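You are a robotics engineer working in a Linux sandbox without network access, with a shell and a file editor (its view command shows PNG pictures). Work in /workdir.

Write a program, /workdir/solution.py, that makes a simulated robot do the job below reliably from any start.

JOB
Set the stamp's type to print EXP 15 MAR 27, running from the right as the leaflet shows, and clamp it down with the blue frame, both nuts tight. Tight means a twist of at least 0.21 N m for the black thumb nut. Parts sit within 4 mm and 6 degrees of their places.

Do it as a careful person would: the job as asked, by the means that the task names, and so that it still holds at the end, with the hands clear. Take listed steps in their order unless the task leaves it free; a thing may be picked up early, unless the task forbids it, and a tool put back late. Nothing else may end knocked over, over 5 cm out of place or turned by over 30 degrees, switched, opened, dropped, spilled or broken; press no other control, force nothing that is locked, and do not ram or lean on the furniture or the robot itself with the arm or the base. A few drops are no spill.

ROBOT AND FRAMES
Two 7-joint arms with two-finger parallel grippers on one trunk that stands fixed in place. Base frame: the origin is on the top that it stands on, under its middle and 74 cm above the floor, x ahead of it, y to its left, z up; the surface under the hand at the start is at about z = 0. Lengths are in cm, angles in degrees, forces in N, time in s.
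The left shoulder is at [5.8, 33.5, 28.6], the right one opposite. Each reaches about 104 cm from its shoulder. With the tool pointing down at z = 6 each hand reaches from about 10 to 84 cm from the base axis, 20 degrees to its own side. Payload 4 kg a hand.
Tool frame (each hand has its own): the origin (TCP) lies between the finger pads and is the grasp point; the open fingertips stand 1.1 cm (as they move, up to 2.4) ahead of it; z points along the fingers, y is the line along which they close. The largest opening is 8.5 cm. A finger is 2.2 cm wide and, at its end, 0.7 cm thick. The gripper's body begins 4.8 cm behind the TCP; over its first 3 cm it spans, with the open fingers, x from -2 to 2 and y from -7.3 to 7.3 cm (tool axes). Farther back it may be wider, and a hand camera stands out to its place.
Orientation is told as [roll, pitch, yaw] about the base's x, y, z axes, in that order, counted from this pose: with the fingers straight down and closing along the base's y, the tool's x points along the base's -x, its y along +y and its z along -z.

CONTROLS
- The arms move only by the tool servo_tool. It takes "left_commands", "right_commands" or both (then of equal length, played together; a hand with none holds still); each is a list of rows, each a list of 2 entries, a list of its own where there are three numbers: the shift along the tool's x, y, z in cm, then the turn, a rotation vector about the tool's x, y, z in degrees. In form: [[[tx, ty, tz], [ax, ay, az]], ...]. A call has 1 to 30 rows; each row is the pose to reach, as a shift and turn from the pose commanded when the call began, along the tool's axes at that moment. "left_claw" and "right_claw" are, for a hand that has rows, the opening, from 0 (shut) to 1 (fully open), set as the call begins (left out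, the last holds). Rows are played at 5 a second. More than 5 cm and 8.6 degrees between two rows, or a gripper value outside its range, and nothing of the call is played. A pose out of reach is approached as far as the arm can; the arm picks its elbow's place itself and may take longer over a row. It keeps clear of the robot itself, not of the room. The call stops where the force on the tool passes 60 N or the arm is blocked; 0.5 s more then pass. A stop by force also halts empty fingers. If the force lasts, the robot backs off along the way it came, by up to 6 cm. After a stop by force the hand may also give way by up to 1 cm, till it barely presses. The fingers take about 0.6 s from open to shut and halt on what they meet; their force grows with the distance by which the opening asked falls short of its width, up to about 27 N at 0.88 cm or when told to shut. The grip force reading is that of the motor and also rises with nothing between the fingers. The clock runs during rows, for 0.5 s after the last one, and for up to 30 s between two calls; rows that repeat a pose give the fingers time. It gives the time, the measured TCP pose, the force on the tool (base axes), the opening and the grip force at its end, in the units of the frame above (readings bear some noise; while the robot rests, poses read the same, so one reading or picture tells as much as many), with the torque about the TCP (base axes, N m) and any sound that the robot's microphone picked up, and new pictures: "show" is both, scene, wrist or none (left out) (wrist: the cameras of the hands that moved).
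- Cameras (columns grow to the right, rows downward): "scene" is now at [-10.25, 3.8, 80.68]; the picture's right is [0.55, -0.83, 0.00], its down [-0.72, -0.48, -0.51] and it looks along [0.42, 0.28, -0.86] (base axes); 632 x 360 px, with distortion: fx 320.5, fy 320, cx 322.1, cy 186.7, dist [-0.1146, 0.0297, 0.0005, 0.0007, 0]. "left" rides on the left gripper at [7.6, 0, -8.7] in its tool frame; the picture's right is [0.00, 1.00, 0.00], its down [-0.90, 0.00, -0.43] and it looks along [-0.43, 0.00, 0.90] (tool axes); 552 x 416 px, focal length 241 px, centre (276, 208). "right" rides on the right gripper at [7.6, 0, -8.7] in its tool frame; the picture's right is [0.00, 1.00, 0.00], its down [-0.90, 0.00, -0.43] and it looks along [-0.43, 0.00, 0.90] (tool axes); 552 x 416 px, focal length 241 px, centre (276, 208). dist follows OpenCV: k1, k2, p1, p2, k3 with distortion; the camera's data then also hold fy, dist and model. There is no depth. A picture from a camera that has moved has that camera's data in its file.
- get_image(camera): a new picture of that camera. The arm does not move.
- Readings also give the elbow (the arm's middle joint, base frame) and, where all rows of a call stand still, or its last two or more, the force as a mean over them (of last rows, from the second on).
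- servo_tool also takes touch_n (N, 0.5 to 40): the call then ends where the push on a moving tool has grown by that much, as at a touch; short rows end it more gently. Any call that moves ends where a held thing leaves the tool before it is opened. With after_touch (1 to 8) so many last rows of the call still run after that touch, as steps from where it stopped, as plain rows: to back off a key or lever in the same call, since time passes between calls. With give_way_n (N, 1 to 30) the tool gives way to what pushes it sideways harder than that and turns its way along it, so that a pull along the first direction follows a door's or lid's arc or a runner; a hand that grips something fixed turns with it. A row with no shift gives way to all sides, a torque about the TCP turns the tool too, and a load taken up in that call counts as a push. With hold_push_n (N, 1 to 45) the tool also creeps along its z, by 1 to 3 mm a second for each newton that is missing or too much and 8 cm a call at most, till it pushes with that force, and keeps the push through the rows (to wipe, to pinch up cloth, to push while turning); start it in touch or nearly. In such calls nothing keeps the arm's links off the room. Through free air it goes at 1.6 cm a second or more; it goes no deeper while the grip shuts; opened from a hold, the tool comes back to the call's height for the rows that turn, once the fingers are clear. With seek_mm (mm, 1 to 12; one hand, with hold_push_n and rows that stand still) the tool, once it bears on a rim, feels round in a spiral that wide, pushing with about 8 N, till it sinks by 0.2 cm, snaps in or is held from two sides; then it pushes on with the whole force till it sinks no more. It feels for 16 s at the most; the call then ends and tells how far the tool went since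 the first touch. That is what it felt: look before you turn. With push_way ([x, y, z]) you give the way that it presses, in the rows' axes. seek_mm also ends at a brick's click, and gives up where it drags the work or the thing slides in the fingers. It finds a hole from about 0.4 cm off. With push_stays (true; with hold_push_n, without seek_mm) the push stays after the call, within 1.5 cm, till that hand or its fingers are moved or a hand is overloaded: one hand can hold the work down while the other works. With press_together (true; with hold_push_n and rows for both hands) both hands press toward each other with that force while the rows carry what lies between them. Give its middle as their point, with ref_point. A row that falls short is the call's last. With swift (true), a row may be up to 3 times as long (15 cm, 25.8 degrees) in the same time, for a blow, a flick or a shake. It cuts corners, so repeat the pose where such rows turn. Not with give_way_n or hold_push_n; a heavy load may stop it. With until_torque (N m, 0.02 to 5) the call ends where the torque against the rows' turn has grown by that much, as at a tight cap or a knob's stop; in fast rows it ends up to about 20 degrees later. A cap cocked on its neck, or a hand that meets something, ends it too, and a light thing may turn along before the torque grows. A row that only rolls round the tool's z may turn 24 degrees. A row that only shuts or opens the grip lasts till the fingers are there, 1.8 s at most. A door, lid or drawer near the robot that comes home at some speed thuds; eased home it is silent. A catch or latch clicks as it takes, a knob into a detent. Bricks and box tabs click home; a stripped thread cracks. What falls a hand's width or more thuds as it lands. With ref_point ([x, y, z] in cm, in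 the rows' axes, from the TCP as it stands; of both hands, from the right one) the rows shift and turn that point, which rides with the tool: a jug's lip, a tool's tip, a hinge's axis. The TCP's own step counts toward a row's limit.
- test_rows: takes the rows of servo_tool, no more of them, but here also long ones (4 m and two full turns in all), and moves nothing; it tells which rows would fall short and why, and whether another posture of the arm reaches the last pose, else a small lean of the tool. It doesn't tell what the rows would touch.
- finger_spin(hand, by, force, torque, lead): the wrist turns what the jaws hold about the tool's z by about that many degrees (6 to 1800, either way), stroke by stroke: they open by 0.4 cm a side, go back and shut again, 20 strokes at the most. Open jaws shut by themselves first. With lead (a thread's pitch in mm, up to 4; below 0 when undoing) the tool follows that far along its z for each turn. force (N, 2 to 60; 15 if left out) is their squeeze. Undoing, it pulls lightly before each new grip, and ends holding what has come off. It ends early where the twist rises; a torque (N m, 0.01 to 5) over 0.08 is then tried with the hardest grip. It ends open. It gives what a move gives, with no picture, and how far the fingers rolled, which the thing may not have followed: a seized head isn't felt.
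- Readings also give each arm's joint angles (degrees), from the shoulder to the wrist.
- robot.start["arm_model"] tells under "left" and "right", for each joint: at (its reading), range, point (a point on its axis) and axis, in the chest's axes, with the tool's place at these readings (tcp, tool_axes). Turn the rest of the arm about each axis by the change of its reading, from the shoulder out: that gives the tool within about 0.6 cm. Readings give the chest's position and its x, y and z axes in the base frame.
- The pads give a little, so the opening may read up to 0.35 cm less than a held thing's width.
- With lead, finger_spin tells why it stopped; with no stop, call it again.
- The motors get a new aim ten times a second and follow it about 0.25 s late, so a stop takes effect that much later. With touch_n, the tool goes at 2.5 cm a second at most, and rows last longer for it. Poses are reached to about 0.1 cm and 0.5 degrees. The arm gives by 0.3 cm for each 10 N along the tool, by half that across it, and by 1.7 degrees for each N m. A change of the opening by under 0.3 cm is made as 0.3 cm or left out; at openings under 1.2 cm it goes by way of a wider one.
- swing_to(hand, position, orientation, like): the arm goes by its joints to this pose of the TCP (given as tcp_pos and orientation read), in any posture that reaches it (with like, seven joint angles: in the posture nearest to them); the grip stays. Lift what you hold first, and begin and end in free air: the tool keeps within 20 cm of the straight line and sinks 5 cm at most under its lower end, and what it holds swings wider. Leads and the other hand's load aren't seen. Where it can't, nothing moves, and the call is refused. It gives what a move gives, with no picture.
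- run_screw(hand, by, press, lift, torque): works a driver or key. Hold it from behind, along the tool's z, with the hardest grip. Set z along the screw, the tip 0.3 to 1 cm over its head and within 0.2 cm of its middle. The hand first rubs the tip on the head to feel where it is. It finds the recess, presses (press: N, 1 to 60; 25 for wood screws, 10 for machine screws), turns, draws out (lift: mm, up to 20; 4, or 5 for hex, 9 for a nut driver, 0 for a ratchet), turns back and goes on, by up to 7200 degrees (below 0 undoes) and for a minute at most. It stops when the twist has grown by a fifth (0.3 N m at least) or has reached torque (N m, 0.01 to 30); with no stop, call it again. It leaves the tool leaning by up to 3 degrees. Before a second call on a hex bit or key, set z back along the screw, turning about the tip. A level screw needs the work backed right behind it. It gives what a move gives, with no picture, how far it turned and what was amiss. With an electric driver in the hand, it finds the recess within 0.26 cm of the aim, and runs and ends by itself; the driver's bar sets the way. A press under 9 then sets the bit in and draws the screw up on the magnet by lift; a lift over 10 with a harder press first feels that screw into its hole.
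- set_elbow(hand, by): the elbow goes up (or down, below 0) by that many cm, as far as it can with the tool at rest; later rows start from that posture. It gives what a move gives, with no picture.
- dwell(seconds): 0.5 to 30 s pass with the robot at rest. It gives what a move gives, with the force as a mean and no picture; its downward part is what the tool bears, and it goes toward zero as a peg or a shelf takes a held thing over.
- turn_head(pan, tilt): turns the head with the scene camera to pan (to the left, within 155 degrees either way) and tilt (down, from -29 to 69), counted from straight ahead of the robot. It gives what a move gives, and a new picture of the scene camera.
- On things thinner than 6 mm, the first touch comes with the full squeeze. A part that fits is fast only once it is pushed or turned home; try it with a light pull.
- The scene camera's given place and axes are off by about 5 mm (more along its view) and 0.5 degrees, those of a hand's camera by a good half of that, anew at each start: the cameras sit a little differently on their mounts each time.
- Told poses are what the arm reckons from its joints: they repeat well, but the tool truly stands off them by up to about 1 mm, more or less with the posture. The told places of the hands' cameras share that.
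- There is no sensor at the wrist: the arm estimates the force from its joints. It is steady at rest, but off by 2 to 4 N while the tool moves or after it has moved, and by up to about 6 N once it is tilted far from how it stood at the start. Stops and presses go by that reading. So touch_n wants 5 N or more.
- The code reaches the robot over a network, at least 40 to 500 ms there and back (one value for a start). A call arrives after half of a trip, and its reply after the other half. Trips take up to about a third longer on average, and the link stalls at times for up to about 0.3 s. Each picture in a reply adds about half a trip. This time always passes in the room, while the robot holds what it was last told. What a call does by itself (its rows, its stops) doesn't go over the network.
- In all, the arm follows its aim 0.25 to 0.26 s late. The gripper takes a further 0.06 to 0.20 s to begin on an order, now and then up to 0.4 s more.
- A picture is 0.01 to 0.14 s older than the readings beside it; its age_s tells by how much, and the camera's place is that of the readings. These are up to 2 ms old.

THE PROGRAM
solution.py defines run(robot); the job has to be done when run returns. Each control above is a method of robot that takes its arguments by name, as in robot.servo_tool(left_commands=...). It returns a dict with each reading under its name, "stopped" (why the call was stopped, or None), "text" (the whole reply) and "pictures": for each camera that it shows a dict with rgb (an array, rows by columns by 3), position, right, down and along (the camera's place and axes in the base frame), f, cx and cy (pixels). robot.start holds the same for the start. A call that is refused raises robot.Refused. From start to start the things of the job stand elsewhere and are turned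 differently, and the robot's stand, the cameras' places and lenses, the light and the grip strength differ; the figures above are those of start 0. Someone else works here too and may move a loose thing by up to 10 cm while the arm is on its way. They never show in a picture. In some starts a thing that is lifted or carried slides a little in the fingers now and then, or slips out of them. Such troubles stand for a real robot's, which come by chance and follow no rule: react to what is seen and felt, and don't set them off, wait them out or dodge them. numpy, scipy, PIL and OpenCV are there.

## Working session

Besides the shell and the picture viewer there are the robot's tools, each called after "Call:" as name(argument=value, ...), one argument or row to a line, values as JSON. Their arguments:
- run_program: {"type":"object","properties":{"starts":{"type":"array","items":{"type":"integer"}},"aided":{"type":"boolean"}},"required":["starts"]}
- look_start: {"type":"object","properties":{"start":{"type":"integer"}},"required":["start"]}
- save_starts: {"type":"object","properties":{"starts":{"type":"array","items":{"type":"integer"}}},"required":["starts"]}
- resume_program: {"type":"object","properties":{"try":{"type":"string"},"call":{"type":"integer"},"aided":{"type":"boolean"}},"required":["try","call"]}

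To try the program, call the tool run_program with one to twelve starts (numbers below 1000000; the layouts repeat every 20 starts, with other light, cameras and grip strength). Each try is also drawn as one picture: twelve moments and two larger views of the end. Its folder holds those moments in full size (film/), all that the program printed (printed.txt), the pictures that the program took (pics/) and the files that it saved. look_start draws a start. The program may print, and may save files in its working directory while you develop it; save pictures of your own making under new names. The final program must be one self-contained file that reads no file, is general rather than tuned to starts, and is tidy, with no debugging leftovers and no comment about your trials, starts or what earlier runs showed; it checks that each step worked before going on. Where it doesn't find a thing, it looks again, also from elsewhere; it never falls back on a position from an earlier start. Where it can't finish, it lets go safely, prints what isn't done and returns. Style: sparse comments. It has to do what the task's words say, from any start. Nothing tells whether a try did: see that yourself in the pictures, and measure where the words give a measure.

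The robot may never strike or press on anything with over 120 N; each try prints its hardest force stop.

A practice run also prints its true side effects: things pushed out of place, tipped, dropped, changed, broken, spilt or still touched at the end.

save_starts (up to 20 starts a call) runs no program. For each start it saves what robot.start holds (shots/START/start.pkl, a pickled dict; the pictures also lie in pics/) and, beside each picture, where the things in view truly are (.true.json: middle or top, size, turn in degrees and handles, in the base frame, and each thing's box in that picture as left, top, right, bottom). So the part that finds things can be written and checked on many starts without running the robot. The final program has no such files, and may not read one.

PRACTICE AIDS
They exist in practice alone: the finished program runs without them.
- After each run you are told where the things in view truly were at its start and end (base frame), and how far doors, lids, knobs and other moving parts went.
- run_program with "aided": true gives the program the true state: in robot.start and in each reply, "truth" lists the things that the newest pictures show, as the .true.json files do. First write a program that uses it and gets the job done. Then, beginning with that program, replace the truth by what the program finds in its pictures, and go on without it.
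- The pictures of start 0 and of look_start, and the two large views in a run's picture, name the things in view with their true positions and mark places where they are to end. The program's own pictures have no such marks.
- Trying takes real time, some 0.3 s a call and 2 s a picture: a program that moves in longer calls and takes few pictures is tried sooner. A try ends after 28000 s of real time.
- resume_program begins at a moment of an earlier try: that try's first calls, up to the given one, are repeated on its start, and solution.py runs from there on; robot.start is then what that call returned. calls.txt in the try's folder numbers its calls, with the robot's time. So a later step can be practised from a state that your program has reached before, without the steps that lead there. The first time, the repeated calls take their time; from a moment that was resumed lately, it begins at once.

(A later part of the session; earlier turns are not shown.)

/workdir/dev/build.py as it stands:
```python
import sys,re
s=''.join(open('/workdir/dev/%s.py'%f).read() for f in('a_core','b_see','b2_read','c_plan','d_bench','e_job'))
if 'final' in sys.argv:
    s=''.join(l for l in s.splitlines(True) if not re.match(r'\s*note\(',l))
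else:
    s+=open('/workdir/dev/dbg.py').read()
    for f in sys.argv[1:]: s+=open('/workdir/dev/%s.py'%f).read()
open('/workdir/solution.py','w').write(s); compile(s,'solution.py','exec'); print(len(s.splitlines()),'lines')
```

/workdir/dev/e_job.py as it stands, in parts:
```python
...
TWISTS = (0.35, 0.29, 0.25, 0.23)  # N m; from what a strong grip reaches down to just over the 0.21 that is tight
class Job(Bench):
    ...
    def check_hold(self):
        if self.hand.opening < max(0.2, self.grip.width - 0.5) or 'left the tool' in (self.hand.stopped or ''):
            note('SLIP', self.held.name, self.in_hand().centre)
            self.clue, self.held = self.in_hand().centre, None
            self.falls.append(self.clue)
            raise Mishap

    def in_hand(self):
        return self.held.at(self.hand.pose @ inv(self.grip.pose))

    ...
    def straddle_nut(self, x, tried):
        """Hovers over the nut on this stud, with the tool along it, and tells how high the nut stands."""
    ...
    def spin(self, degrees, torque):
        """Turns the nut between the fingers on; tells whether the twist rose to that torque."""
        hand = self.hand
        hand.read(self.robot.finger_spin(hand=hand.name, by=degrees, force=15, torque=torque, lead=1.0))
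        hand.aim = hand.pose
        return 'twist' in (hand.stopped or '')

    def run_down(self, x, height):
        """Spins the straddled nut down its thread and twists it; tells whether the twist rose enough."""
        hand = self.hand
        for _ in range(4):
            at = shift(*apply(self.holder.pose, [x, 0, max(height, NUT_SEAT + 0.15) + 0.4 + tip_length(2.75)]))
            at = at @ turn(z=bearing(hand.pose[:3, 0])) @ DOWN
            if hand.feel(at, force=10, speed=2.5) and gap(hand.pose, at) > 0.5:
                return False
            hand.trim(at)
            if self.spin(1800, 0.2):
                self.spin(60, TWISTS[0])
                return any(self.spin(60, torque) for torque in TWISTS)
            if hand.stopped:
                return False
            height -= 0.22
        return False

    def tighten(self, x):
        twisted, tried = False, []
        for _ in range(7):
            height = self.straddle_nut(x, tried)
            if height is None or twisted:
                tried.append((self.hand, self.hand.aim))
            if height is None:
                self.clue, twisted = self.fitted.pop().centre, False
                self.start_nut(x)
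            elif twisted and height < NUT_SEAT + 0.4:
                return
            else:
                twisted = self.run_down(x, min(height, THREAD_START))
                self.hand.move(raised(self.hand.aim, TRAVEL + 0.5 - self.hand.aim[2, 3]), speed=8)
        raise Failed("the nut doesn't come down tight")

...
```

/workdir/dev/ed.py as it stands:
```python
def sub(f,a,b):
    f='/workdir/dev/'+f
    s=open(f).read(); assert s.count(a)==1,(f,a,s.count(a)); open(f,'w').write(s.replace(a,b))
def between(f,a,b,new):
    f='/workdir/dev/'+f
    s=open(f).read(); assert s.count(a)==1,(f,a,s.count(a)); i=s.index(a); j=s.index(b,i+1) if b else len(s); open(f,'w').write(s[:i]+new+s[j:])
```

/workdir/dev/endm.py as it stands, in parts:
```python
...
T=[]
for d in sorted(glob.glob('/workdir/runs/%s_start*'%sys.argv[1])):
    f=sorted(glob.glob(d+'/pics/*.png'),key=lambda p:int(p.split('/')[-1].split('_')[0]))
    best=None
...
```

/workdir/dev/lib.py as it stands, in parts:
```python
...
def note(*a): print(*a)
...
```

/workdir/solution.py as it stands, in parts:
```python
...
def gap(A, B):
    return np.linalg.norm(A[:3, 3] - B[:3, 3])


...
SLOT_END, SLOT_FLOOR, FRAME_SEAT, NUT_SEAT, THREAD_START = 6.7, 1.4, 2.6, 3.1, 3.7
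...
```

View /tmp/v.png

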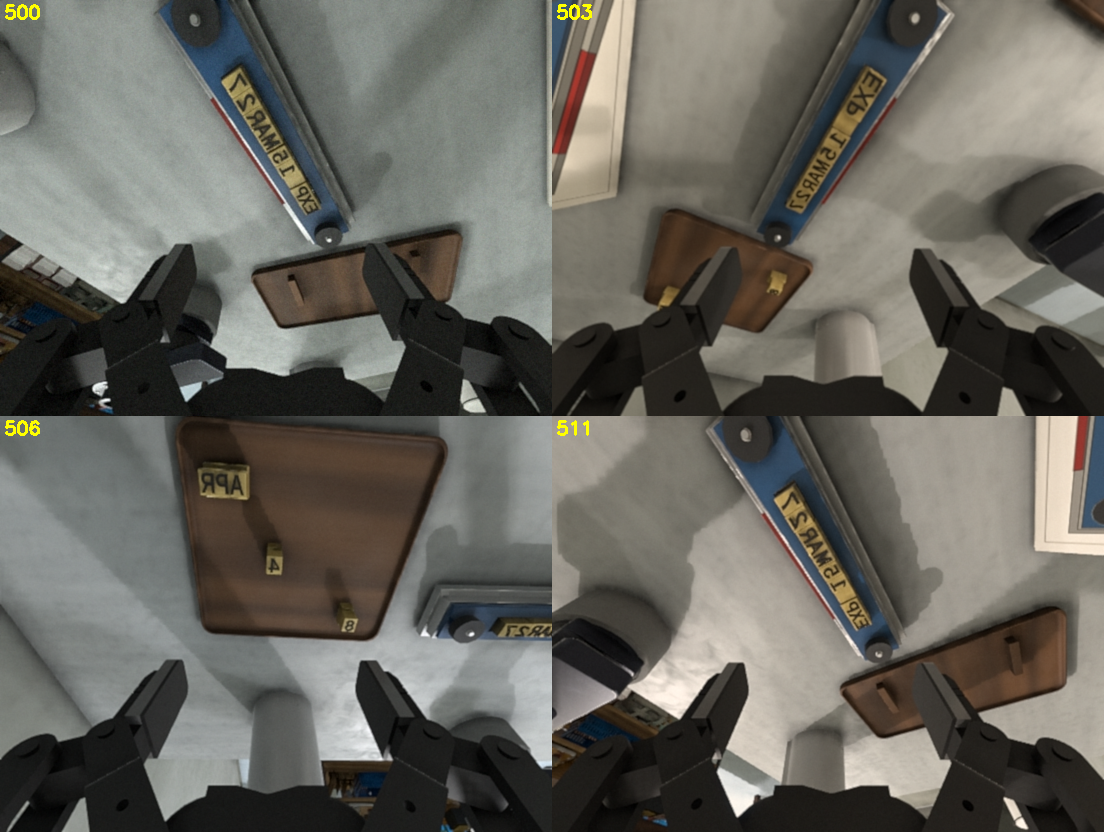

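```bash
cd /workdir; cat > dev/seq.py <<'E'
import sys,glob,cv2,numpy as np
d=glob.glob('/workdir/runs/'+sys.argv[1])[0]; a,b=int(sys.argv[2]),int(sys.argv[3])
f=sorted(glob.glob(d+'/pics/*.png'),key=lambda p:int(p.split('/')[-1].split('_')[0])); T=[]
for k,p in list(enumerate(f))[a:b]:
    im=cv2.imread(p)
    im=cv2.resize(im[20:330,96:456] if im.shape[1]==552 else im,(170,146),interpolation=cv2.INTER_AREA)
    cv2.putText(im,str(k),(2,12),0,.45,(0,255,255),1); T.append(im)
while len(T)%7: T.append(T[0]*0)
cv2.imwrite(sys.argv[4],np.vstack([np.hstack(T[i:i+7]) for i in range(0,len(T),7)]))
E
python dev/seq.py 034_start500 3 45 /tmp/s500.png; python dev/seq.py 034_start507 3 45 /tmp/s507.png
```

```text
(no output)
```

View /tmp/s500.png

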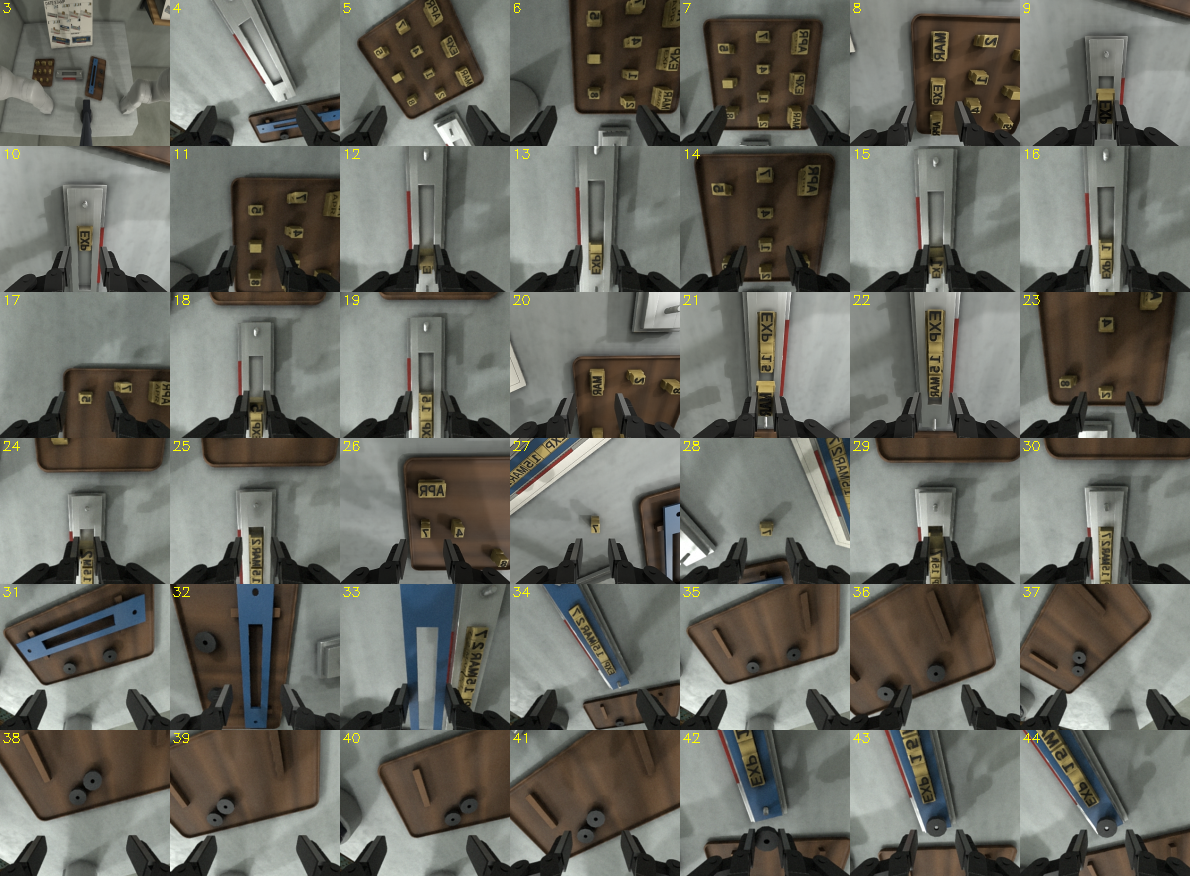

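View /tmp/s507.png

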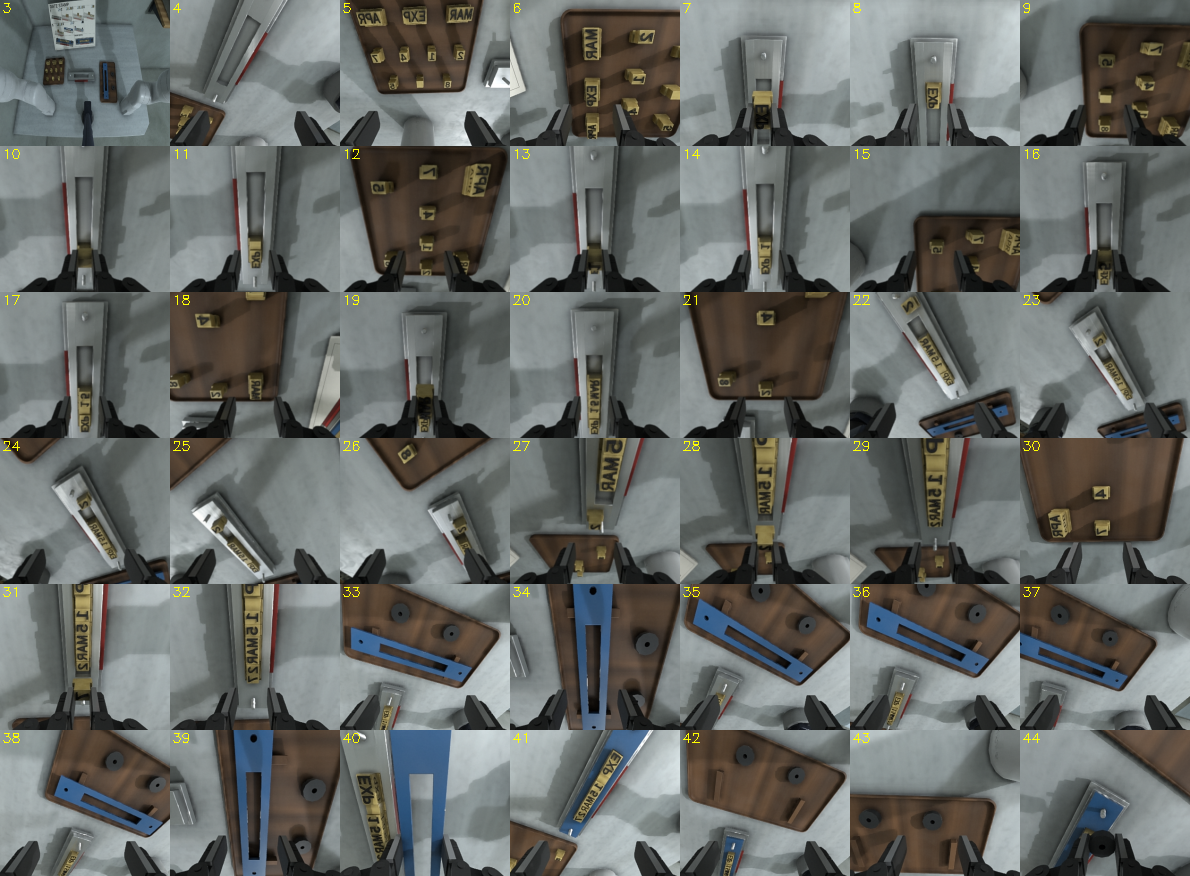

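```bash
cd /workdir; cat dev/dbg.py | head -60; grep -i "spin" runs/030_start*/log.txt | head -12 | cut -c1-420
```

```text
import pickle as _pickle, time as _time, traceback as _tb
_S = dict(truth={}, views=[], n=0, t0=_time.time())
def _fmt(a):
    if isinstance(a, (tuple, list)): return '(' + ' '.join(map(_fmt, a)) + ')'
    if isinstance(a, np.ndarray): return '[' + ' '.join('%.2f' % v for v in a.ravel()) + ']'
    if isinstance(a, (float, np.floating)): return '%.2f' % a
    return str(a)
def _say(*a):
    with open('log.txt', 'a') as f: print(*a, file=f)
def note(*a):
    _say('  *', *map(_fmt, a))


class _Log:
    def __init__(self, robot):
        self._r = robot; self.upd(robot.start)
    def upd(self, o):
        K = _S['truth']
        for t in o.get('truth', []):
            k = t['name']
            if 'nut' in k:
                c = sorted([n for n in ('nut0', 'nut1') if n in K], key=lambda n: np.linalg.norm(np.subtract(K[n]['centre'], t['centre'])))
                d = [np.linalg.norm(np.subtract(K[n]['centre'], t['centre'])) for n in c]
                k = c[0] if c and d[0] < 1 else 'nut%d' % len(c) if len(c) < 2 else _S.get('nutmov', c[0]) if K[_S.get('nutmov', c[0])]['centre'][2] != 3.8 else [n for n in c if n != _S.get('nutmov')][0]
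                if c and d[0] >= 1 and len(c) == 2: _S['nutmov'] = k
            if k not in K or K[k]['centre'] != t['centre'] or abs(K[k]['yaw'] - t['yaw']) > .5 or K[k]['tilt'] != t['tilt']:
                _say('  T', k, t['centre'], t['yaw'], t['tilt'])
            K[k] = t
    def __getattr__(self, name):
        f = getattr(self._r, name)
        if name in ('start', 'Refused'): return f
        def call(**kw):
            _S['n'] += 1; n = _S['n']
            try:
                o = f(**kw)
            except self._r.Refused as e:
                _say('#%d %s REFUSED %s' % (n, name, e)); raise
            h = kw.get('hand') or ('left' if 'left_commands' in kw else 'right' if 'right_commands' in kw else None)
            if name == 'test_rows':
                if 'would fall short' in o['text']: _say('#%d test %s %s' % (n, h, o['text'][:300].replace('\n', ' ')))
            elif h:
                extra = ' '.join('%s=%s' % (k[-5:], np.round(v, 2)) for k, v in kw.items() if k.endswith('claw') or k in ('touch_n', 'by', 'torque'))
                _say('#%d %.0fs %s %s %s %s F%s o%.2f J%s E%s %s %s %s %s' % (n, o['clock'], name[:5], h[0], o[h + '_tcp_pos'], o[h + '_orientation'], o[h + '_contact_force'], o[h + '_opening'],
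                      [round(q) for q in o[h + '_joint angles']], [round(q) for q in o[h + '_elbow']], extra, 'LOOK%d' % len(_S['views']) if kw.get('show') else '', (o['stopped'] or '')[:90],
                      [l for l in o['text'].split('\n') if not l.startswith(('left joints', 'right joints', 'left_', 'right_', 'clock', 'chest', 'head', 'stopped', 'pictures', 'saved'))] or ''))
            else:
                _say('#%d %s %s' % (n, name, kw))
            self.upd(o)
            return o
        return call

_init = View.__init__
def _vinit(self, picture, camera, tool=None, opening=None):
    _init(self, picture, camera, tool, opening)
    if tool is not None or 'dist' in picture:
        p = {k: v for k, v in picture.items() if k != 'rgb'}
        job = _S.get('job')
        names = {id(v): k for k, v in globals().items() if isinstance(v, Shape)}
```

```bash
cd /workdir; grep -h "finge [lr]" runs/030_start*/log.txt | sed 's/.*E\[[^]]*\]//' | sed -E 's/[0-9]+ degrees/N degrees/g' | cut -c1-380 | sed -E 's/[0-9]+ strokes?/K strokes/' | sort | uniq -c | sort -rn | head -14
```

```text
     27  by=60 orque=0.35  the twist at the wrist rose to the torque asked for ['fingers rolled: 1.0', 'strokes: 2']
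     22  by=1800 orque=0.2   ['fingers rolled: 900.0', 'strokes: 6']
     10  by=1800 orque=0.2   ['fingers rolled: 940.0', 'strokes: 6']
      7  by=60 orque=0.35  the twist at the wrist rose to the torque asked for ['fingers rolled: 2.0', 'strokes: 2']
      4  by=1800 orque=0.2  the twist at the wrist rose to the torque asked for ['fingers rolled: 322.0', 'strokes: 4']
      4  by=1800 orque=0.2   ['fingers rolled: 920.0', 'strokes: 6']
      3  by=1800 orque=0.2  the twist at the wrist rose to the torque asked for ['fingers rolled: 336.0', 'strokes: 4']
      3  by=1800 orque=0.2  the twist at the wrist rose to the torque asked for ['fingers rolled: 335.0', 'strokes: 4']
      3  by=1800 orque=0.2  the twist at the wrist rose to the torque asked for ['fingers rolled: 333.0', 'strokes: 4']
      3  by=1800 orque=0.2   ['fingers rolled: 970.0', 'strokes: 6']
      3  by=1800 orque=0.2   ['fingers rolled: 930.0', 'strokes: 6']
      3  by=1800 orque=0.2   ['fingers rolled: 890.0', 'strokes: 6']
      2  by=60 orque=0.35  the twist at the wrist rose to the torque asked for ['fingers rolled: 8.0', 'strokes: 2']
      2  by=60 orque=0.35  the twist at the wrist rose to the torque asked for ['fingers rolled: 31.0', 'strokes: 2']
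```

```bash
cd /workdir; grep -h "finge [lr]" runs/0[123]*_start*/log.txt | sed 's/.*E\[[^]]*\]//; s/\[.fingers.*//' | sort | uniq -c | sort -rn | head -20 | cut -c1-200
cd dev; python - <<'E'
from ed import sub
sub('e_job.py',"""            note('SLIP', self.held.name, self.in_hand().centre)
""","""            note('SLIP', self.held.name, self.in_hand().centre)
            print(f"Lost from the fingers, to be picked up again: {self.held.name or 'a piece of type'}.")
""")
sub('e_job.py','''twists it; tells whether the twist rose enough."""''','''twists it; gives the twist that it held, or 0."""''')
sub('e_job.py',"""gap(hand.pose, at) > 0.5:
                return False""","""gap(hand.pose, at) > 0.5:
                return 0""")
sub('e_job.py',"""                return any(self.spin(60, torque) for torque in TWISTS)
            if hand.stopped:
                return False
            height -= 0.22
        return False
""","""                return next((torque for torque in TWISTS if self.spin(60, torque)), 0)
            if hand.stopped:
                return 0
            height -= 0.22
        return 0
""")
sub('e_job.py',"""        twisted, tried = False, []
        for _ in range(7):
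            height = self.straddle_nut(x, tried)
            if height is None or twisted:
""","""        twist, tried = 0, []
        for _ in range(7):
            height = self.straddle_nut(x, tried)
            if height is None or twist:
""")
sub('e_job.py',"self.clue, twisted = self.fitted.pop().centre, False","self.clue, twist = self.fitted.pop().centre, 0")
sub('e_job.py',"""            elif twisted and height < NUT_SEAT + 0.4:
                return
            else:
                twisted = self""","""            elif twist and height < NUT_SEAT + 0.4:
                print(f'The nut is down and holds a twist of {twist} N m.')
                return
            else:
                twist = self""")
E
grep -n twisted e_job.py; python build.py final; sed -n 250,700p /workdir/solution.py
```

```text
    356  by=1800 orque=0.2   
    344  by=60 orque=0.35  the twist at the wrist rose to the torque asked for 
    185  by=1800 orque=0.2  the twist at the wrist rose to the torque asked for 
     26  by=60 orque=0.35   
      7  by=60 orque=0.29  the twist at the wrist rose to the torque asked for 
      4  by=1800 torque=0.3  
      3  by=60 orque=0.35  the twist at the wrist rose to the torque asked for ['stops so far: 1', 'fingers rolled: 2.0', 'strokes: 2']
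      2  by=90 torque=0.3 the twist at the wrist rose to the torque asked for 
      2  by=1800 torque=0.15  
      2  by=1800 orque=0.2   ['stops so far: 1', 'fingers rolled: 900.0', 'strokes: 6']
      1  by=90 torque=1.3  
      1  by=90 torque=1.0  
      1  by=90 torque=0.8  
      1  by=90 torque=0.6  
      1  by=90 torque=0.5 the twist at the wrist rose to the torque asked for 
      1  by=90 torque=0.4 the twist at the wrist rose to the torque asked for 
      1  by=90 torque=0.4  
      1  by=90 torque=0.2 the twist at the wrist rose to the torque asked for 
      1  by=90 torque=0.15 the twist at the wrist rose to the torque asked for 
      1  by=60 orque=0.35  the twist at the wrist rose to the torque asked for ['stops so far: 1', 'fingers rolled: 1.0', 'strokes: 2']
1864 lines
def box(x0, x1, y0, y1, z0, z1):
    return np.array([(x, y, z) for x in (x0, x1) for y in (y0, y1) for z in (z0, z1)], float)


def disc(radius, z0, z1, x=0.0, sides=20):
    angles = np.linspace(0, 2 * np.pi, sides, endpoint=False)
    return np.array([(x + radius * np.cos(a), radius * np.sin(a), z) for a in angles for z in (z0, z1)])


def ring(points):
    points = np.array(points, float)
    return list(zip(points, np.roll(points, -1, axis=0)))


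def rectangle(x, y, z):
    return ring([(-x, -y, z), (x, -y, z), (x, y, z), (-x, y, z)])


def circle(radius, z, x=0.0, sides=20):
    return ring(disc(radius, z, z, x, sides)[::2])


def pieces(edges, length):
    """The edges cut into stretches of about that length, with small gaps between them."""
    stretches = []
    for a, b in np.array(edges, float):
        count = max(1, round(np.linalg.norm(b - a) / length))
        stretches += [[a + (b - a) * (k + s) / count for s in (0.12, 0.88)] for k in range(count)]
    return np.array(stretches)


class Shape:
    """Convex solids of one material, the edges that show on them, and the ways they can rest on a flat."""

    def __init__(self, solids, edges=(), material=None, rests=()):
        self.solids, self.edges, self.material = solids, edges, material
        self.rests = [np.eye(4), *rests]
        self.planes = [np.unique(ConvexHull(solid).equations.round(5), axis=0) for solid in solids]
        self.corners = np.vstack(solids)
        self.size = np.ptp(self.corners, axis=0)
        self.middle = self.corners.min(axis=0) + self.size / 2
        self.radius = np.linalg.norm(self.corners - self.middle, axis=1).max()

    def standing(self, attitude, spot):
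        """The pose with that attitude whose middle is over the spot and whose lowest corner is at its height."""
        middle = apply(attitude, self.middle)
        return shift(spot[0] - middle[0], spot[1] - middle[1], spot[2] - apply(attitude, self.corners)[:, 2].min()) @ attitude


class Part:
    def __init__(self, shape, pose, name=None):
        self.shape, self.pose, self.name = shape, pose, name

    def at(self, pose):
        return Part(self.shape, pose, self.name)

    @property
    def centre(self):
        return apply(self.pose, self.shape.middle)

    @property
    def corners(self):
        return apply(self.pose, self.shape.corners)

    @property
    def outline(self):
        return apply(self.pose, self.shape.edges.reshape(-1, 3))

    @property
    def solids(self):
        return [apply(self.pose, solid) for solid in self.shape.solids]

    def distance(self, points):
        """How far the points are outside the part, at least; negative inside."""
        local = (points - self.pose[:3, 3]) @ self.pose[:3, :3]
        return np.min([(local @ planes[:, :3].T + planes[:, 3]).max(axis=-1) for planes in self.shape.planes], axis=0)

    def hides(self, points, eye):
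        points, eye = apply(inv(self.pose), points), apply(inv(self.pose), eye)
        hidden = np.zeros(len(points), bool)
        for planes in self.shape.planes:
            start, end = points @ planes[:, :3].T + planes[:, 3] + 0.02, planes[:, :3] @ eye + planes[:, 3] + 0.02
            crossing = start / np.where(np.abs(start - end) < 1e-9, 1e-9, start - end)
            enters = np.where(start > end, crossing, 0).max(axis=1)
            leaves = np.where(start > end, 1, crossing).min(axis=1)
            hidden |= np.maximum(enters, 0) < np.minimum(leaves, 1)
        return hidden


def clearance(points, things, enough=1.0):
    """The least distance from the points to the table and the things, or `enough` where it is more."""
    least = min(enough, points[:, 2].min())
    for thing in things:
        local = (points - thing.pose[:3, 3]) @ thing.pose[:3, :3]
        near = (np.abs(local - thing.shape.middle) < thing.shape.size / 2 + enough).all(axis=1)
        if near.any():
            least = min(least, thing.distance(points[near]).min())
    return least


def type_shape(width, height):
    x = width / 2
    profile = [(-1.1, 0), (1.1, 0), (1.1, 1.2), (0.8, 1.2), (0.8, height), (-0.8, height), (-0.8, 1.2), (-1.1, 1.2)]
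    edges = [edge for side in (-x, x) for edge in ring([(side, y, z) for y, z in profile])]
    edges += [((-x, y, z), (x, y, z)) for y, z in profile]
    rests = [turn(y=90), turn(x=90 + np.degrees(np.arctan2(0.3, height - 1.2))), turn(x=180)]
    return Shape([box(-x, x, -1.1, 1.1, 0, 1.2), box(-x, x, -0.8, 0.8, 0, height)], pieces(edges, 0.7), 'brass', rests)


def holder_shape():
    solids = [box(-12.2, 12.2, -3, 3, 0, 1.4), box(-11.8, -6.7, -2.3, 2.3, 0, 2.6), box(6.7, 11.8, -2.3, 2.3, 0, 2.6),
              box(-11.8, 11.8, -2.3, -1.15, 0, 2.6), box(-11.8, 11.8, 1.15, 2.3, 0, 2.6),
              disc(0.28, 2.6, STUD_TOP, -STUD, 8), disc(0.28, 2.6, STUD_TOP, STUD, 8)]
    edges = rectangle(12.2, 3, 1.4) + rectangle(11.8, 2.3, 2.6) + rectangle(6.7, 1.15, 2.6) + rectangle(6.7, 1.15, 1.4)
    edges += [((-6, -3, 0), (6, -3, 0)), ((-6, -2.3, 1.4), (6, -2.3, 1.4))]
    edges += [edge for x in (-6, 6) for edge in (((x, -3, 0), (x, -3, 1.4)), ((x, -2.3, 1.4), (x, -3, 1.4)))]
    return Shape(solids, pieces(edges, 1.0))


def clamped_shape():
    """The holder with the frame on it."""
    top = pieces(rectangle(11.6, 2, NUT_SEAT) + rectangle(6.8, 0.9, NUT_SEAT), 0.7)
    return Shape(HOLDER.solids + [solid + [0, 0, FRAME_SEAT] for solid in FRAME.solids], np.r_[HOLDER.edges, top])


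def frame_shape():
    solids = [box(-11.6, -6.8, -2, 2, 0, 0.5), box(6.8, 11.6, -2, 2, 0, 0.5),
              box(-11.6, 11.6, -2, -0.9, 0, 0.5), box(-11.6, 11.6, 0.9, 2, 0, 0.5)]
    edges = [edge for z in (0, 0.5) for edge in rectangle(11.6, 2, z) + rectangle(6.8, 0.9, z)]
    return Shape(solids, pieces(edges + circle(0.38, 0.5, -STUD, 6) + circle(0.38, 0.5, STUD, 6), 1.0), 'blue')


def nut_shape():
    edges = circle(1.385, 0.45) + circle(1.385, 1.4) + circle(0.93, 0, sides=14) + circle(0.35, 0, sides=6) + circle(0.35, 1.4, sides=6)
    return Shape([disc(1.4, 0.45, 1.4), disc(0.93, 0, 0.45)], pieces(edges, 1.0), 'black', [turn(y=90), turn(x=180)])


def tray_shape(x, y, fittings=()):
    rims = [rim * [s, s, 1] for rim in (box(x - 0.6, x, -y, y, 0, 1.2), box(-x, x, y - 0.6, y, 0, 1.2)) for s in (1, -1)]
    return Shape([box(-x, x, -y, y, 0, 0.6), *rims, *fittings], material='brown')


def pads_shape():
    """The outline that the pads of the open fingers show to the hand camera."""
    outline = np.array([(0.98, 5.03, -2.4), (0.98, 5.02, 0.95), (0.98, 4.21, 0.95), (-0.96, 4.21, 0.95), (-0.96, 4.21, -2.6)])
    edges = np.stack([outline[:-1], outline[1:]], axis=1)
    return Shape([box(-0.9, 0.9, 4.3, 4.9, -2, 0.9)], pieces(np.r_[edges, edges * [1, -1, 1]], 0.55))


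def gripper_solids(opening):
    """Convex pieces of the gripper in the tool frame: pads first, then links and palm."""
    y, z = opening / 2, tip_length(opening)
    halves = [box(-1.1, 1.1, y, y + 0.75, z - 3.75, z),
              box(-0.7, 0.7, y + 0.7, y + 1.4, z - 3.75, z - 0.6),
              box(-1.4, 1.4, y, y + 2.0, z - 5.2, z - 3.6),
              np.r_[box(-2, 2, y - 0.1, y + 1.8, z - 5.6, z - 5.2), box(-2, 2, 0.6, 2.2, -8.6, -8)],
              np.r_[box(-1.4, 1.4, y + 1.2, y + 3.3, z - 5.6, z - 4.2), box(-1.4, 1.4, 3, 6.9, -8.6, -7.4)]]
    return [solid * [1, side, 1] for solid in halves for side in (1, -1)] + [box(-3, 3, -3.7, 3.7, -8.6, -6.0)]


STUD, STUD_TOP = 10.0, 4.8
SLOT_END, SLOT_FLOOR, FRAME_SEAT, NUT_SEAT, THREAD_START = 6.7, 1.4, 2.6, 3.1, 3.7
HOLDER, FRAME, NUT, PADS = holder_shape(), frame_shape(), nut_shape(), pads_shape()
CLAMPED, STUD_END = clamped_shape(), Shape([disc(0.29, NUT_SEAT - 0.25, STUD_TOP - 0.15)], material='bare')
WORD, DIGIT, BLANK = type_shape(3.3, 2.6), type_shape(1.3, 2.6), type_shape(1.3, 2.3)
TYPE_TRAY = tray_shape(10, 9.5)
CLAMP_TRAY = tray_shape(13.5, 7.5, [box(x - 0.5, x + 0.5, -0.5, 5.5, 0, 1.8) for x in (-8, 8)])
SHAPES = {'brass': [WORD, DIGIT, BLANK], 'blue': [FRAME], 'black': [NUT]}


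# ---------------------------------------------------------------- pictures

def ramp(value, low, high):
    return np.clip((value - low) / (high - low), 0, 1)


def round_kernel(size):
    return cv2.getStructuringElement(cv2.MORPH_ELLIPSE, (size, size))


class Blob:
    def __init__(self, outline):
        self.outline = outline
        self.area = cv2.contourArea(np.float32(outline[:, :2]))
        (x, y), (a, b), angle = cv2.minAreaRect(np.float32(outline[:, :2]))
        self.centre, self.length, self.width = np.array([x, y, outline[0, 2]]), max(a, b), min(a, b)
        self.pose = shift(x, y) @ turn(z=angle + 90 * (b > a))


class View:
    """A picture with its camera, and how much each pixel looks like each material."""

    def __init__(self, picture, camera, tool=None, opening=None):
        self.rgb = picture['rgb'].astype(np.float32)
        self.size = np.array(self.rgb.shape[1::-1])
        self.focus = np.array([picture['f'], picture.get('fy', picture['f'])])
        self.middle = np.array([picture['cx'], picture['cy']]) - 0.5
        self.dist = np.array(picture.get('dist', [0.0] * 5))
        self.camera, self.eye = camera, camera[:3, 3]
        self.clear = np.ones(self.rgb.shape[:2], np.float32)
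        if tool is not None:
            gripper = [self.project(apply(tool, solid)) for solid in gripper_solids(opening)]
            self.clear = cv2.erode(self.clear - (painted(gripper, self.size, fine=1) > 0), np.ones((5, 5)))
        soft = cv2.GaussianBlur(self.rgb, (0, 0), 0.7) + 3
        red, green, blue = np.moveaxis(np.log(soft / self.table_colour(soft)), 2, 0)
        warm, yellow, dark = red - green, green - blue, -np.maximum(red, blue)
        brass = np.minimum(ramp(yellow - 1.25 * warm, 0.05, 0.19), ramp(yellow, 0.08, 0.3))
        brass = np.maximum(brass, ramp(yellow - warm, 0.04, 0.1) * ramp(yellow, 0.13, 0.21) * ramp(green, -0.5, -0.25))
        cool = -warm - 0.5 * yellow
        bluish = np.maximum(ramp(cool, 0.1, 0.4), ramp(cool, 0.1, 0.21) * ramp(blue, -0.9, -0.55))
        grey = (1 - ramp(warm, 0.05, 0.2)) * (1 - brass) * (1 - bluish)
        rim = cv2.erode(green, cv2.circle(np.zeros((17, 17), np.uint8), (8, 8), 8, 1))
        holes = ramp(rim - green, 0.2, 0.5) * (cv2.blur(grey, (19, 19)) > 0.6) * self.clear
        self.layers = {'brass': brass, 'blue': bluish, 'bare': 1 - bluish, 'red': ramp(warm - yellow, 0.15, 0.55),
                       'brown': np.minimum(ramp(warm, 0.08, 0.2), ramp(yellow, 0.06, 0.16)),
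                       'dark': dark, 'black': grey * ramp(dark, 0.45, 0.85), 'hole': cv2.dilate(holes, round_kernel(17))}

    def table_colour(self, soft):
        pixels = soft[::4, ::4][self.clear[::4, ::4] > 0]
        for limit in (0.2, 0.1):
            tint = np.log(pixels / pixels[:, 1:2])
            middle = np.median(tint, axis=0) if limit < 0.2 else 0
            pixels = pixels[np.abs(tint - middle).max(axis=1) < limit]
        return np.median(pixels[pixels[:, 1] >= np.median(pixels[:, 1])], axis=0)

    def depth(self, points):
        return (np.asarray(points) - self.eye) @ self.camera[:3, 2]

    def project(self, points):
        local = (np.asarray(points) - self.eye) @ self.camera[:3, :3]
        flat = local[..., :2] / np.maximum(local[..., 2:], 0.5)
        if self.dist.any():
            k1, k2, p1, p2, k3 = self.dist
            x, y = flat[..., 0], flat[..., 1]
            r2 = x * x + y * y
            gain = 1 + r2 * (k1 + r2 * (k2 + r2 * k3))
            flat = np.stack([x * gain + 2 * p1 * x * y + p2 * (r2 + 2 * x * x),
                             y * gain + 2 * p2 * x * y + p1 * (r2 + 2 * y * y)], axis=-1)
        return flat * self.focus + self.middle

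    def meet(self, pixels, height):
        """Where the pixels' rays meet the level plane at that height."""
        flat = ((np.asarray(pixels, float) - self.middle) / self.focus).reshape(-1, 1, 2)
        flat = cv2.undistortPoints(flat, np.eye(3), self.dist)[:, 0]
        rays = np.c_[flat, np.ones(len(flat))] @ self.camera[:3, :3].T
        points = self.eye + rays * (height - self.eye[2]) / np.minimum(rays[:, 2:], -0.01)
        return points.reshape(np.shape(pixels)[:-1] + (3,))

    def sample(self, layer, points):
        """The layer's values where the points (a grid of them) show."""
        pixels = np.clip(self.project(points), -9, 9999).astype(np.float32)
        return cv2.remap(layer, pixels[..., 0], pixels[..., 1], cv2.INTER_LINEAR)

    def shows(self, points):
        """Which points are in the picture and not behind the gripper."""
        return (self.depth(points) > 3) & (self.sample(self.clear, points[None])[0] > 0.99)

    def blobs(self, materials, height, least, known=()):
        """The blobs of these materials, of at least that area, that the known parts don't explain."""
        mask = (np.max([self.layers[material] for material in materials], axis=0) * self.clear > 0.45).astype(np.uint8)
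        if known:
            covered = painted([self.project(solid) for part in known for solid in part.solids], self.size, fine=1)
            mask[cv2.dilate(covered, round_kernel(5)) > 0] = 0
        outlines = cv2.findContours(cv2.morphologyEx(mask, cv2.MORPH_CLOSE, round_kernel(3)), cv2.RETR_EXTERNAL, cv2.CHAIN_APPROX_NONE)[0]
        blobs = [Blob(self.meet(outline[:, 0], height)) for outline in outlines if len(outline) > 5]
        return [blob for blob in blobs if blob.area >= least]

    def overlooks(self, point, margin):
        """Whether the picture shows the point steeply from above, with some of its surroundings."""
        sight = self.eye - point
        around = point + margin * np.array([(1, 0, 0), (-1, 0, 0), (0, 1, 0), (0, -1, 0)])
        return sight[2] > 0.72 * np.linalg.norm(sight) and self.shows(around).all()

    def edges_near(self, a, b, reach):
        """For stretches from pixel a to pixel b: a point on the nearest real edge, its normal and its strength."""
        length = np.linalg.norm(b - a, axis=1)
        normal = (b - a)[:, ::-1] * [-1, 1] / np.maximum(length, 1e-6)[:, None]
        offsets = np.arange(-reach - 3, reach + 3.1, 0.25)
        along = a[:, None] + (b - a)[:, None] * np.linspace(0.05, 0.95, 8)[:, None]
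        grid = (along[:, :, None] + normal[:, None, None] * offsets[:, None]).reshape(-1, len(offsets), 2)
        profile = cv2.remap(self.rgb, *np.moveaxis(grid.astype(np.float32), 2, 0), cv2.INTER_CUBIC,
                            borderMode=cv2.BORDER_REPLICATE).reshape(len(a), 8, -1, 3).mean(axis=1)
        slope = gaussian_filter1d(4 * np.linalg.norm(gaussian_filter1d(profile, 2, axis=1, order=1), axis=2), 2, axis=1)
        peaks = (slope[:, 1:-1] >= slope[:, :-2]) & (slope[:, 1:-1] > slope[:, 2:]) & (np.abs(offsets[1:-1]) <= reach)
        merit = peaks * np.sqrt(slope[:, 1:-1]) * np.exp(-(offsets[1:-1] / reach) ** 2)
        best = merit.argmax(axis=1) + 1
        before, peak, after = (slope[np.arange(len(a)), best + k] for k in (-1, 0, 1))
        offset = offsets[best] + 0.125 * np.clip((before - after) / np.minimum(before - 2 * peak + after, -1e-9), -2, 2)
        strength = (merit.max(axis=1) > 0) * ramp(peak, 1.5, 9.5) * np.sqrt(np.minimum(1, length / 8))
        return (a + b) / 2 + normal * offset[:, None], normal, strength


def painted(outlines, size, fine=4):
    """The share of each pixel that the hulls of these sets of pixels cover."""
    canvas = np.zeros((size[1] * fine, size[0] * fine), np.uint8)
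    for pixels in outlines:
        corners = np.round(np.clip((pixels + 0.5) * fine - 0.5, -2e4, 2e4) * 8).astype(np.int32)
        cv2.fillConvexPoly(canvas, cv2.convexHull(corners), 255, shift=3)
    return cv2.resize(canvas, tuple(size), interpolation=cv2.INTER_AREA) / np.float32(255)


class Patch:
    """A small map of the blob of one material that a view shows at a point."""

    def __init__(self, view, material, point, radius, others):
        self.view, self.size = view, 48 if radius < 6 else 96
        ball = np.clip(view.project(point + radius * np.r_[np.eye(3), -np.eye(3)]), 0, view.size)
        self.step = max(np.ptp(ball, axis=0).max() / self.size, 0.1)
        self.corner = (ball.min(axis=0) + ball.max(axis=0) - self.step * (self.size - 1)) / 2
        self.pixels = (self.corner + self.step * np.indices((self.size, self.size)).T).astype(np.float32)
        self.found, self.weight = self.taken(view.layers[material]), self.taken(view.clear)
        level = view.meet(self.pixels, point[2]).reshape(-1, 3)
        for other in others:
            if np.linalg.norm(other.centre - point) < other.shape.radius + 2 * radius:
                alike = other.shape.material == material
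                mask = self.cover(other) > 0 if alike else other.hides(level, view.eye).reshape(self.size, -1)
                self.weight *= 1 - cv2.dilate(mask.astype(np.float32), round_kernel(3))
        middle = (view.project(point) - self.corner) / self.step
        if radius < 6:
            tight, wide = (cv2.morphologyEx(self.found * self.weight, cv2.MORPH_CLOSE, round_kernel(k)) for k in (3, 9))
            self.found = np.maximum(tight, np.minimum(wide, 2 * self.taken(view.layers['black']) + tight))
            self.found *= self.nearest_blob(cv2.morphologyEx(self.found * self.weight, cv2.MORPH_OPEN, round_kernel(3)), middle)
        else:
            # A long part may show in several blobs, so the farther ones count neither for nor against it.
            self.weight = np.maximum(self.weight, self.found * self.taken(view.clear))
            self.weight *= 1 - self.found * (1 - self.nearest_blob(self.found * self.weight, middle))
        if material == 'black' and (inside := self.found * self.weight > 0.5).any():
            # The paler pixels may be the part's shadow as well as its glare, so they count for little.
            dark = self.taken(view.layers['dark'])
            self.weight *= 1 - 0.9 * np.minimum(1, 3 * self.found) * (1 - ramp(dark / np.percentile(dark[inside], 75), 0.72, 0.88))

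    def taken(self, layer):
        return cv2.remap(cv2.GaussianBlur(layer, (0, 0), 0.4 * self.step), self.pixels, None, cv2.INTER_LINEAR)

    @staticmethod
    def nearest_blob(shares, pixel):
        count, labels, stats, middles = cv2.connectedComponentsWithStats((shares > 0.5).astype(np.uint8))
        if count < 2:
            return 1
        nearest = 1 + np.argmin(np.linalg.norm(middles[1:] - pixel, axis=1) - np.sqrt(stats[1:, 4]))
        return cv2.dilate((labels == nearest).astype(np.uint8), round_kernel(5))

    def cover(self, part):
        return painted([(self.view.project(solid) - self.corner) / self.step for solid in part.solids], [self.size] * 2)

    def footprint(self, height):
        return self.view.meet(self.pixels[::2, ::2][(self.found * self.weight)[::2, ::2] > 0.5], height)

    def centroid(self):
        mass = self.found * self.weight + 1e-6
        return (self.pixels * mass[..., None]).sum(axis=(0, 1)) / mass.sum()


# ---------------------------------------------------------------- fitting

LEVEL = (1, 1, 0.01, 0.01, 0.01, 10)
LOOSE = (1, 1, 1, 20, 20, 20)


def nudged(part, step, pivot=None):
    pivot = part.centre if pivot is None else pivot
    return part.at(shift(*(pivot + step[:3])) @ turn(*step[3:]) @ shift(*-pivot) @ part.pose)


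def improve(errors, step, spread, probe, scale):
    """One robust Gauss-Newton round on a pose step whose expected size is `spread`."""
    now = errors(step)
    slopes = np.zeros((len(now), 6))
    for k in np.flatnonzero(np.array(spread) > 0.02):
        change = np.eye(6)[k] * probe[k // 3]
        slopes[:, k] = (errors(step + change) - errors(step - change)) / (2 * change[k])
    weighted = slopes.T / (1 + (now / scale) ** 2)
    prior = np.diag(1 / np.square(spread))
    return step - np.linalg.solve(weighted @ slopes + prior, weighted @ now + prior @ step)


def fit_edges(views, part, spread, reaches=(3, 2, 1.5), others=(), pivot=None):
    """Moves the part till its edges lie on those in the views; also tells the share that do."""
    step, found = np.zeros(6), []

    def errors(step):
        middles = apply(nudged(part, step, pivot).pose, part.shape.edges.mean(axis=1))
        return np.concatenate([((view.project(middles[shown]) - point) * normal).sum(axis=1) * strength
                               for view, shown, point, normal, strength in found]) / 0.5

    for reach in reaches:
        current, found = nudged(part, step, pivot), []
        ends = apply(current.pose, part.shape.edges).reshape(-1, 3)
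        for view in views:
            shown = view.shows(ends)
            for blocker in [current, *others]:
                if np.linalg.norm(blocker.centre - current.centre) < blocker.shape.radius + part.shape.radius + 3:
                    shown &= ~blocker.hides(ends, view.eye)
            shown = shown.reshape(-1, 2).all(axis=1)
            if shown.any():
                pixels = view.project(ends.reshape(-1, 2, 3)[shown])
                found.append((view, shown, *view.edges_near(pixels[:, 0], pixels[:, 1], reach)))
        if not found:
            return part, 0.0
        for _ in range(3):
            step = improve(errors, step, spread, (0.01, 0.1), reach / 2)
    strength = np.concatenate([item[4] for item in found])
    near = np.abs(errors(step)) * 0.5 < 0.8 * strength
    return nudged(part, step, pivot), float(np.sum(strength * near) / (len(strength) + 3))


def overlap(patches, part, stray=1.0):
    """How well the part's outline and the patches' blobs agree, from 0 to 1; `stray` weighs what lies outside it."""
    covers = [patch.cover(part) for patch in patches]
    both = sum((np.minimum(cover, patch.found) * patch.weight).sum() for cover, patch in zip(covers, patches))
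    either = sum(((cover + stray * np.maximum(patch.found - cover, 0)) * patch.weight).sum() for cover, patch in zip(covers, patches))
    return both / (either + 2)


def fit_outline(patches, part, spread, rounds=5):
    def errors(step):
        moved = nudged(part, step)
        return np.concatenate([cv2.GaussianBlur((patch.cover(moved) - patch.found) * patch.weight, (0, 0), 1.0).ravel()
                               for patch in patches]) / 0.25

    step = np.zeros(6)
    for _ in range(rounds):
        step = improve(errors, step, spread, (0.15, 10 / part.shape.radius), 4.0)
    return nudged(part, step)


def floors_under(points, things):
    """The heights of the surfaces that lie under a fair share of the points."""
    columns = np.stack(np.broadcast_arrays(points[:, :1], points[:, 1:2], np.arange(0, 4.1, 0.1)), axis=2)
    tops = np.zeros(len(points), int)
    for thing in things:
        if np.linalg.norm(points - thing.centre, axis=1).min() < thing.shape.radius:
            tops = np.maximum(tops, ((thing.distance(columns) < 0.03) * np.arange(columns.shape[1])).max(axis=1))
    counts = np.bincount(tops)
    return [0.1 * k for k in np.argsort(-counts)[:3] if counts[k] > 0.04 * len(points)]


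def crossing(patches, guess):
    """The point that the patches' blobs show, near the guess in height."""
    heights = guess[2] + np.arange(-1.5, 3, 0.1)
    points = np.array([[patch.view.meet(pixel, z) for z in heights] for patch in patches for pixel in [patch.centroid()]])
    return points.mean(axis=0)[np.argmin(points.var(axis=0).sum(axis=1) + 0.001 * (heights - guess[2]) ** 2)]


# ---------------------------------------------------------------- telling the parts

def glyphs(names, drawing):
    """Bitmaps of 0.1 cm a cell, mirrored as they stand on the type."""
    rows = [line.split() for line in drawing.strip().splitlines()]
    cells = [np.float32([[cell == '.' for cell in row[k][::-1]] for row in rows]) for k in range(len(names))]
    return {name: cv2.GaussianBlur(np.pad(bitmap, 1, constant_values=1), (0, 0), 0.6) for name, bitmap in zip(names, cells)}
```

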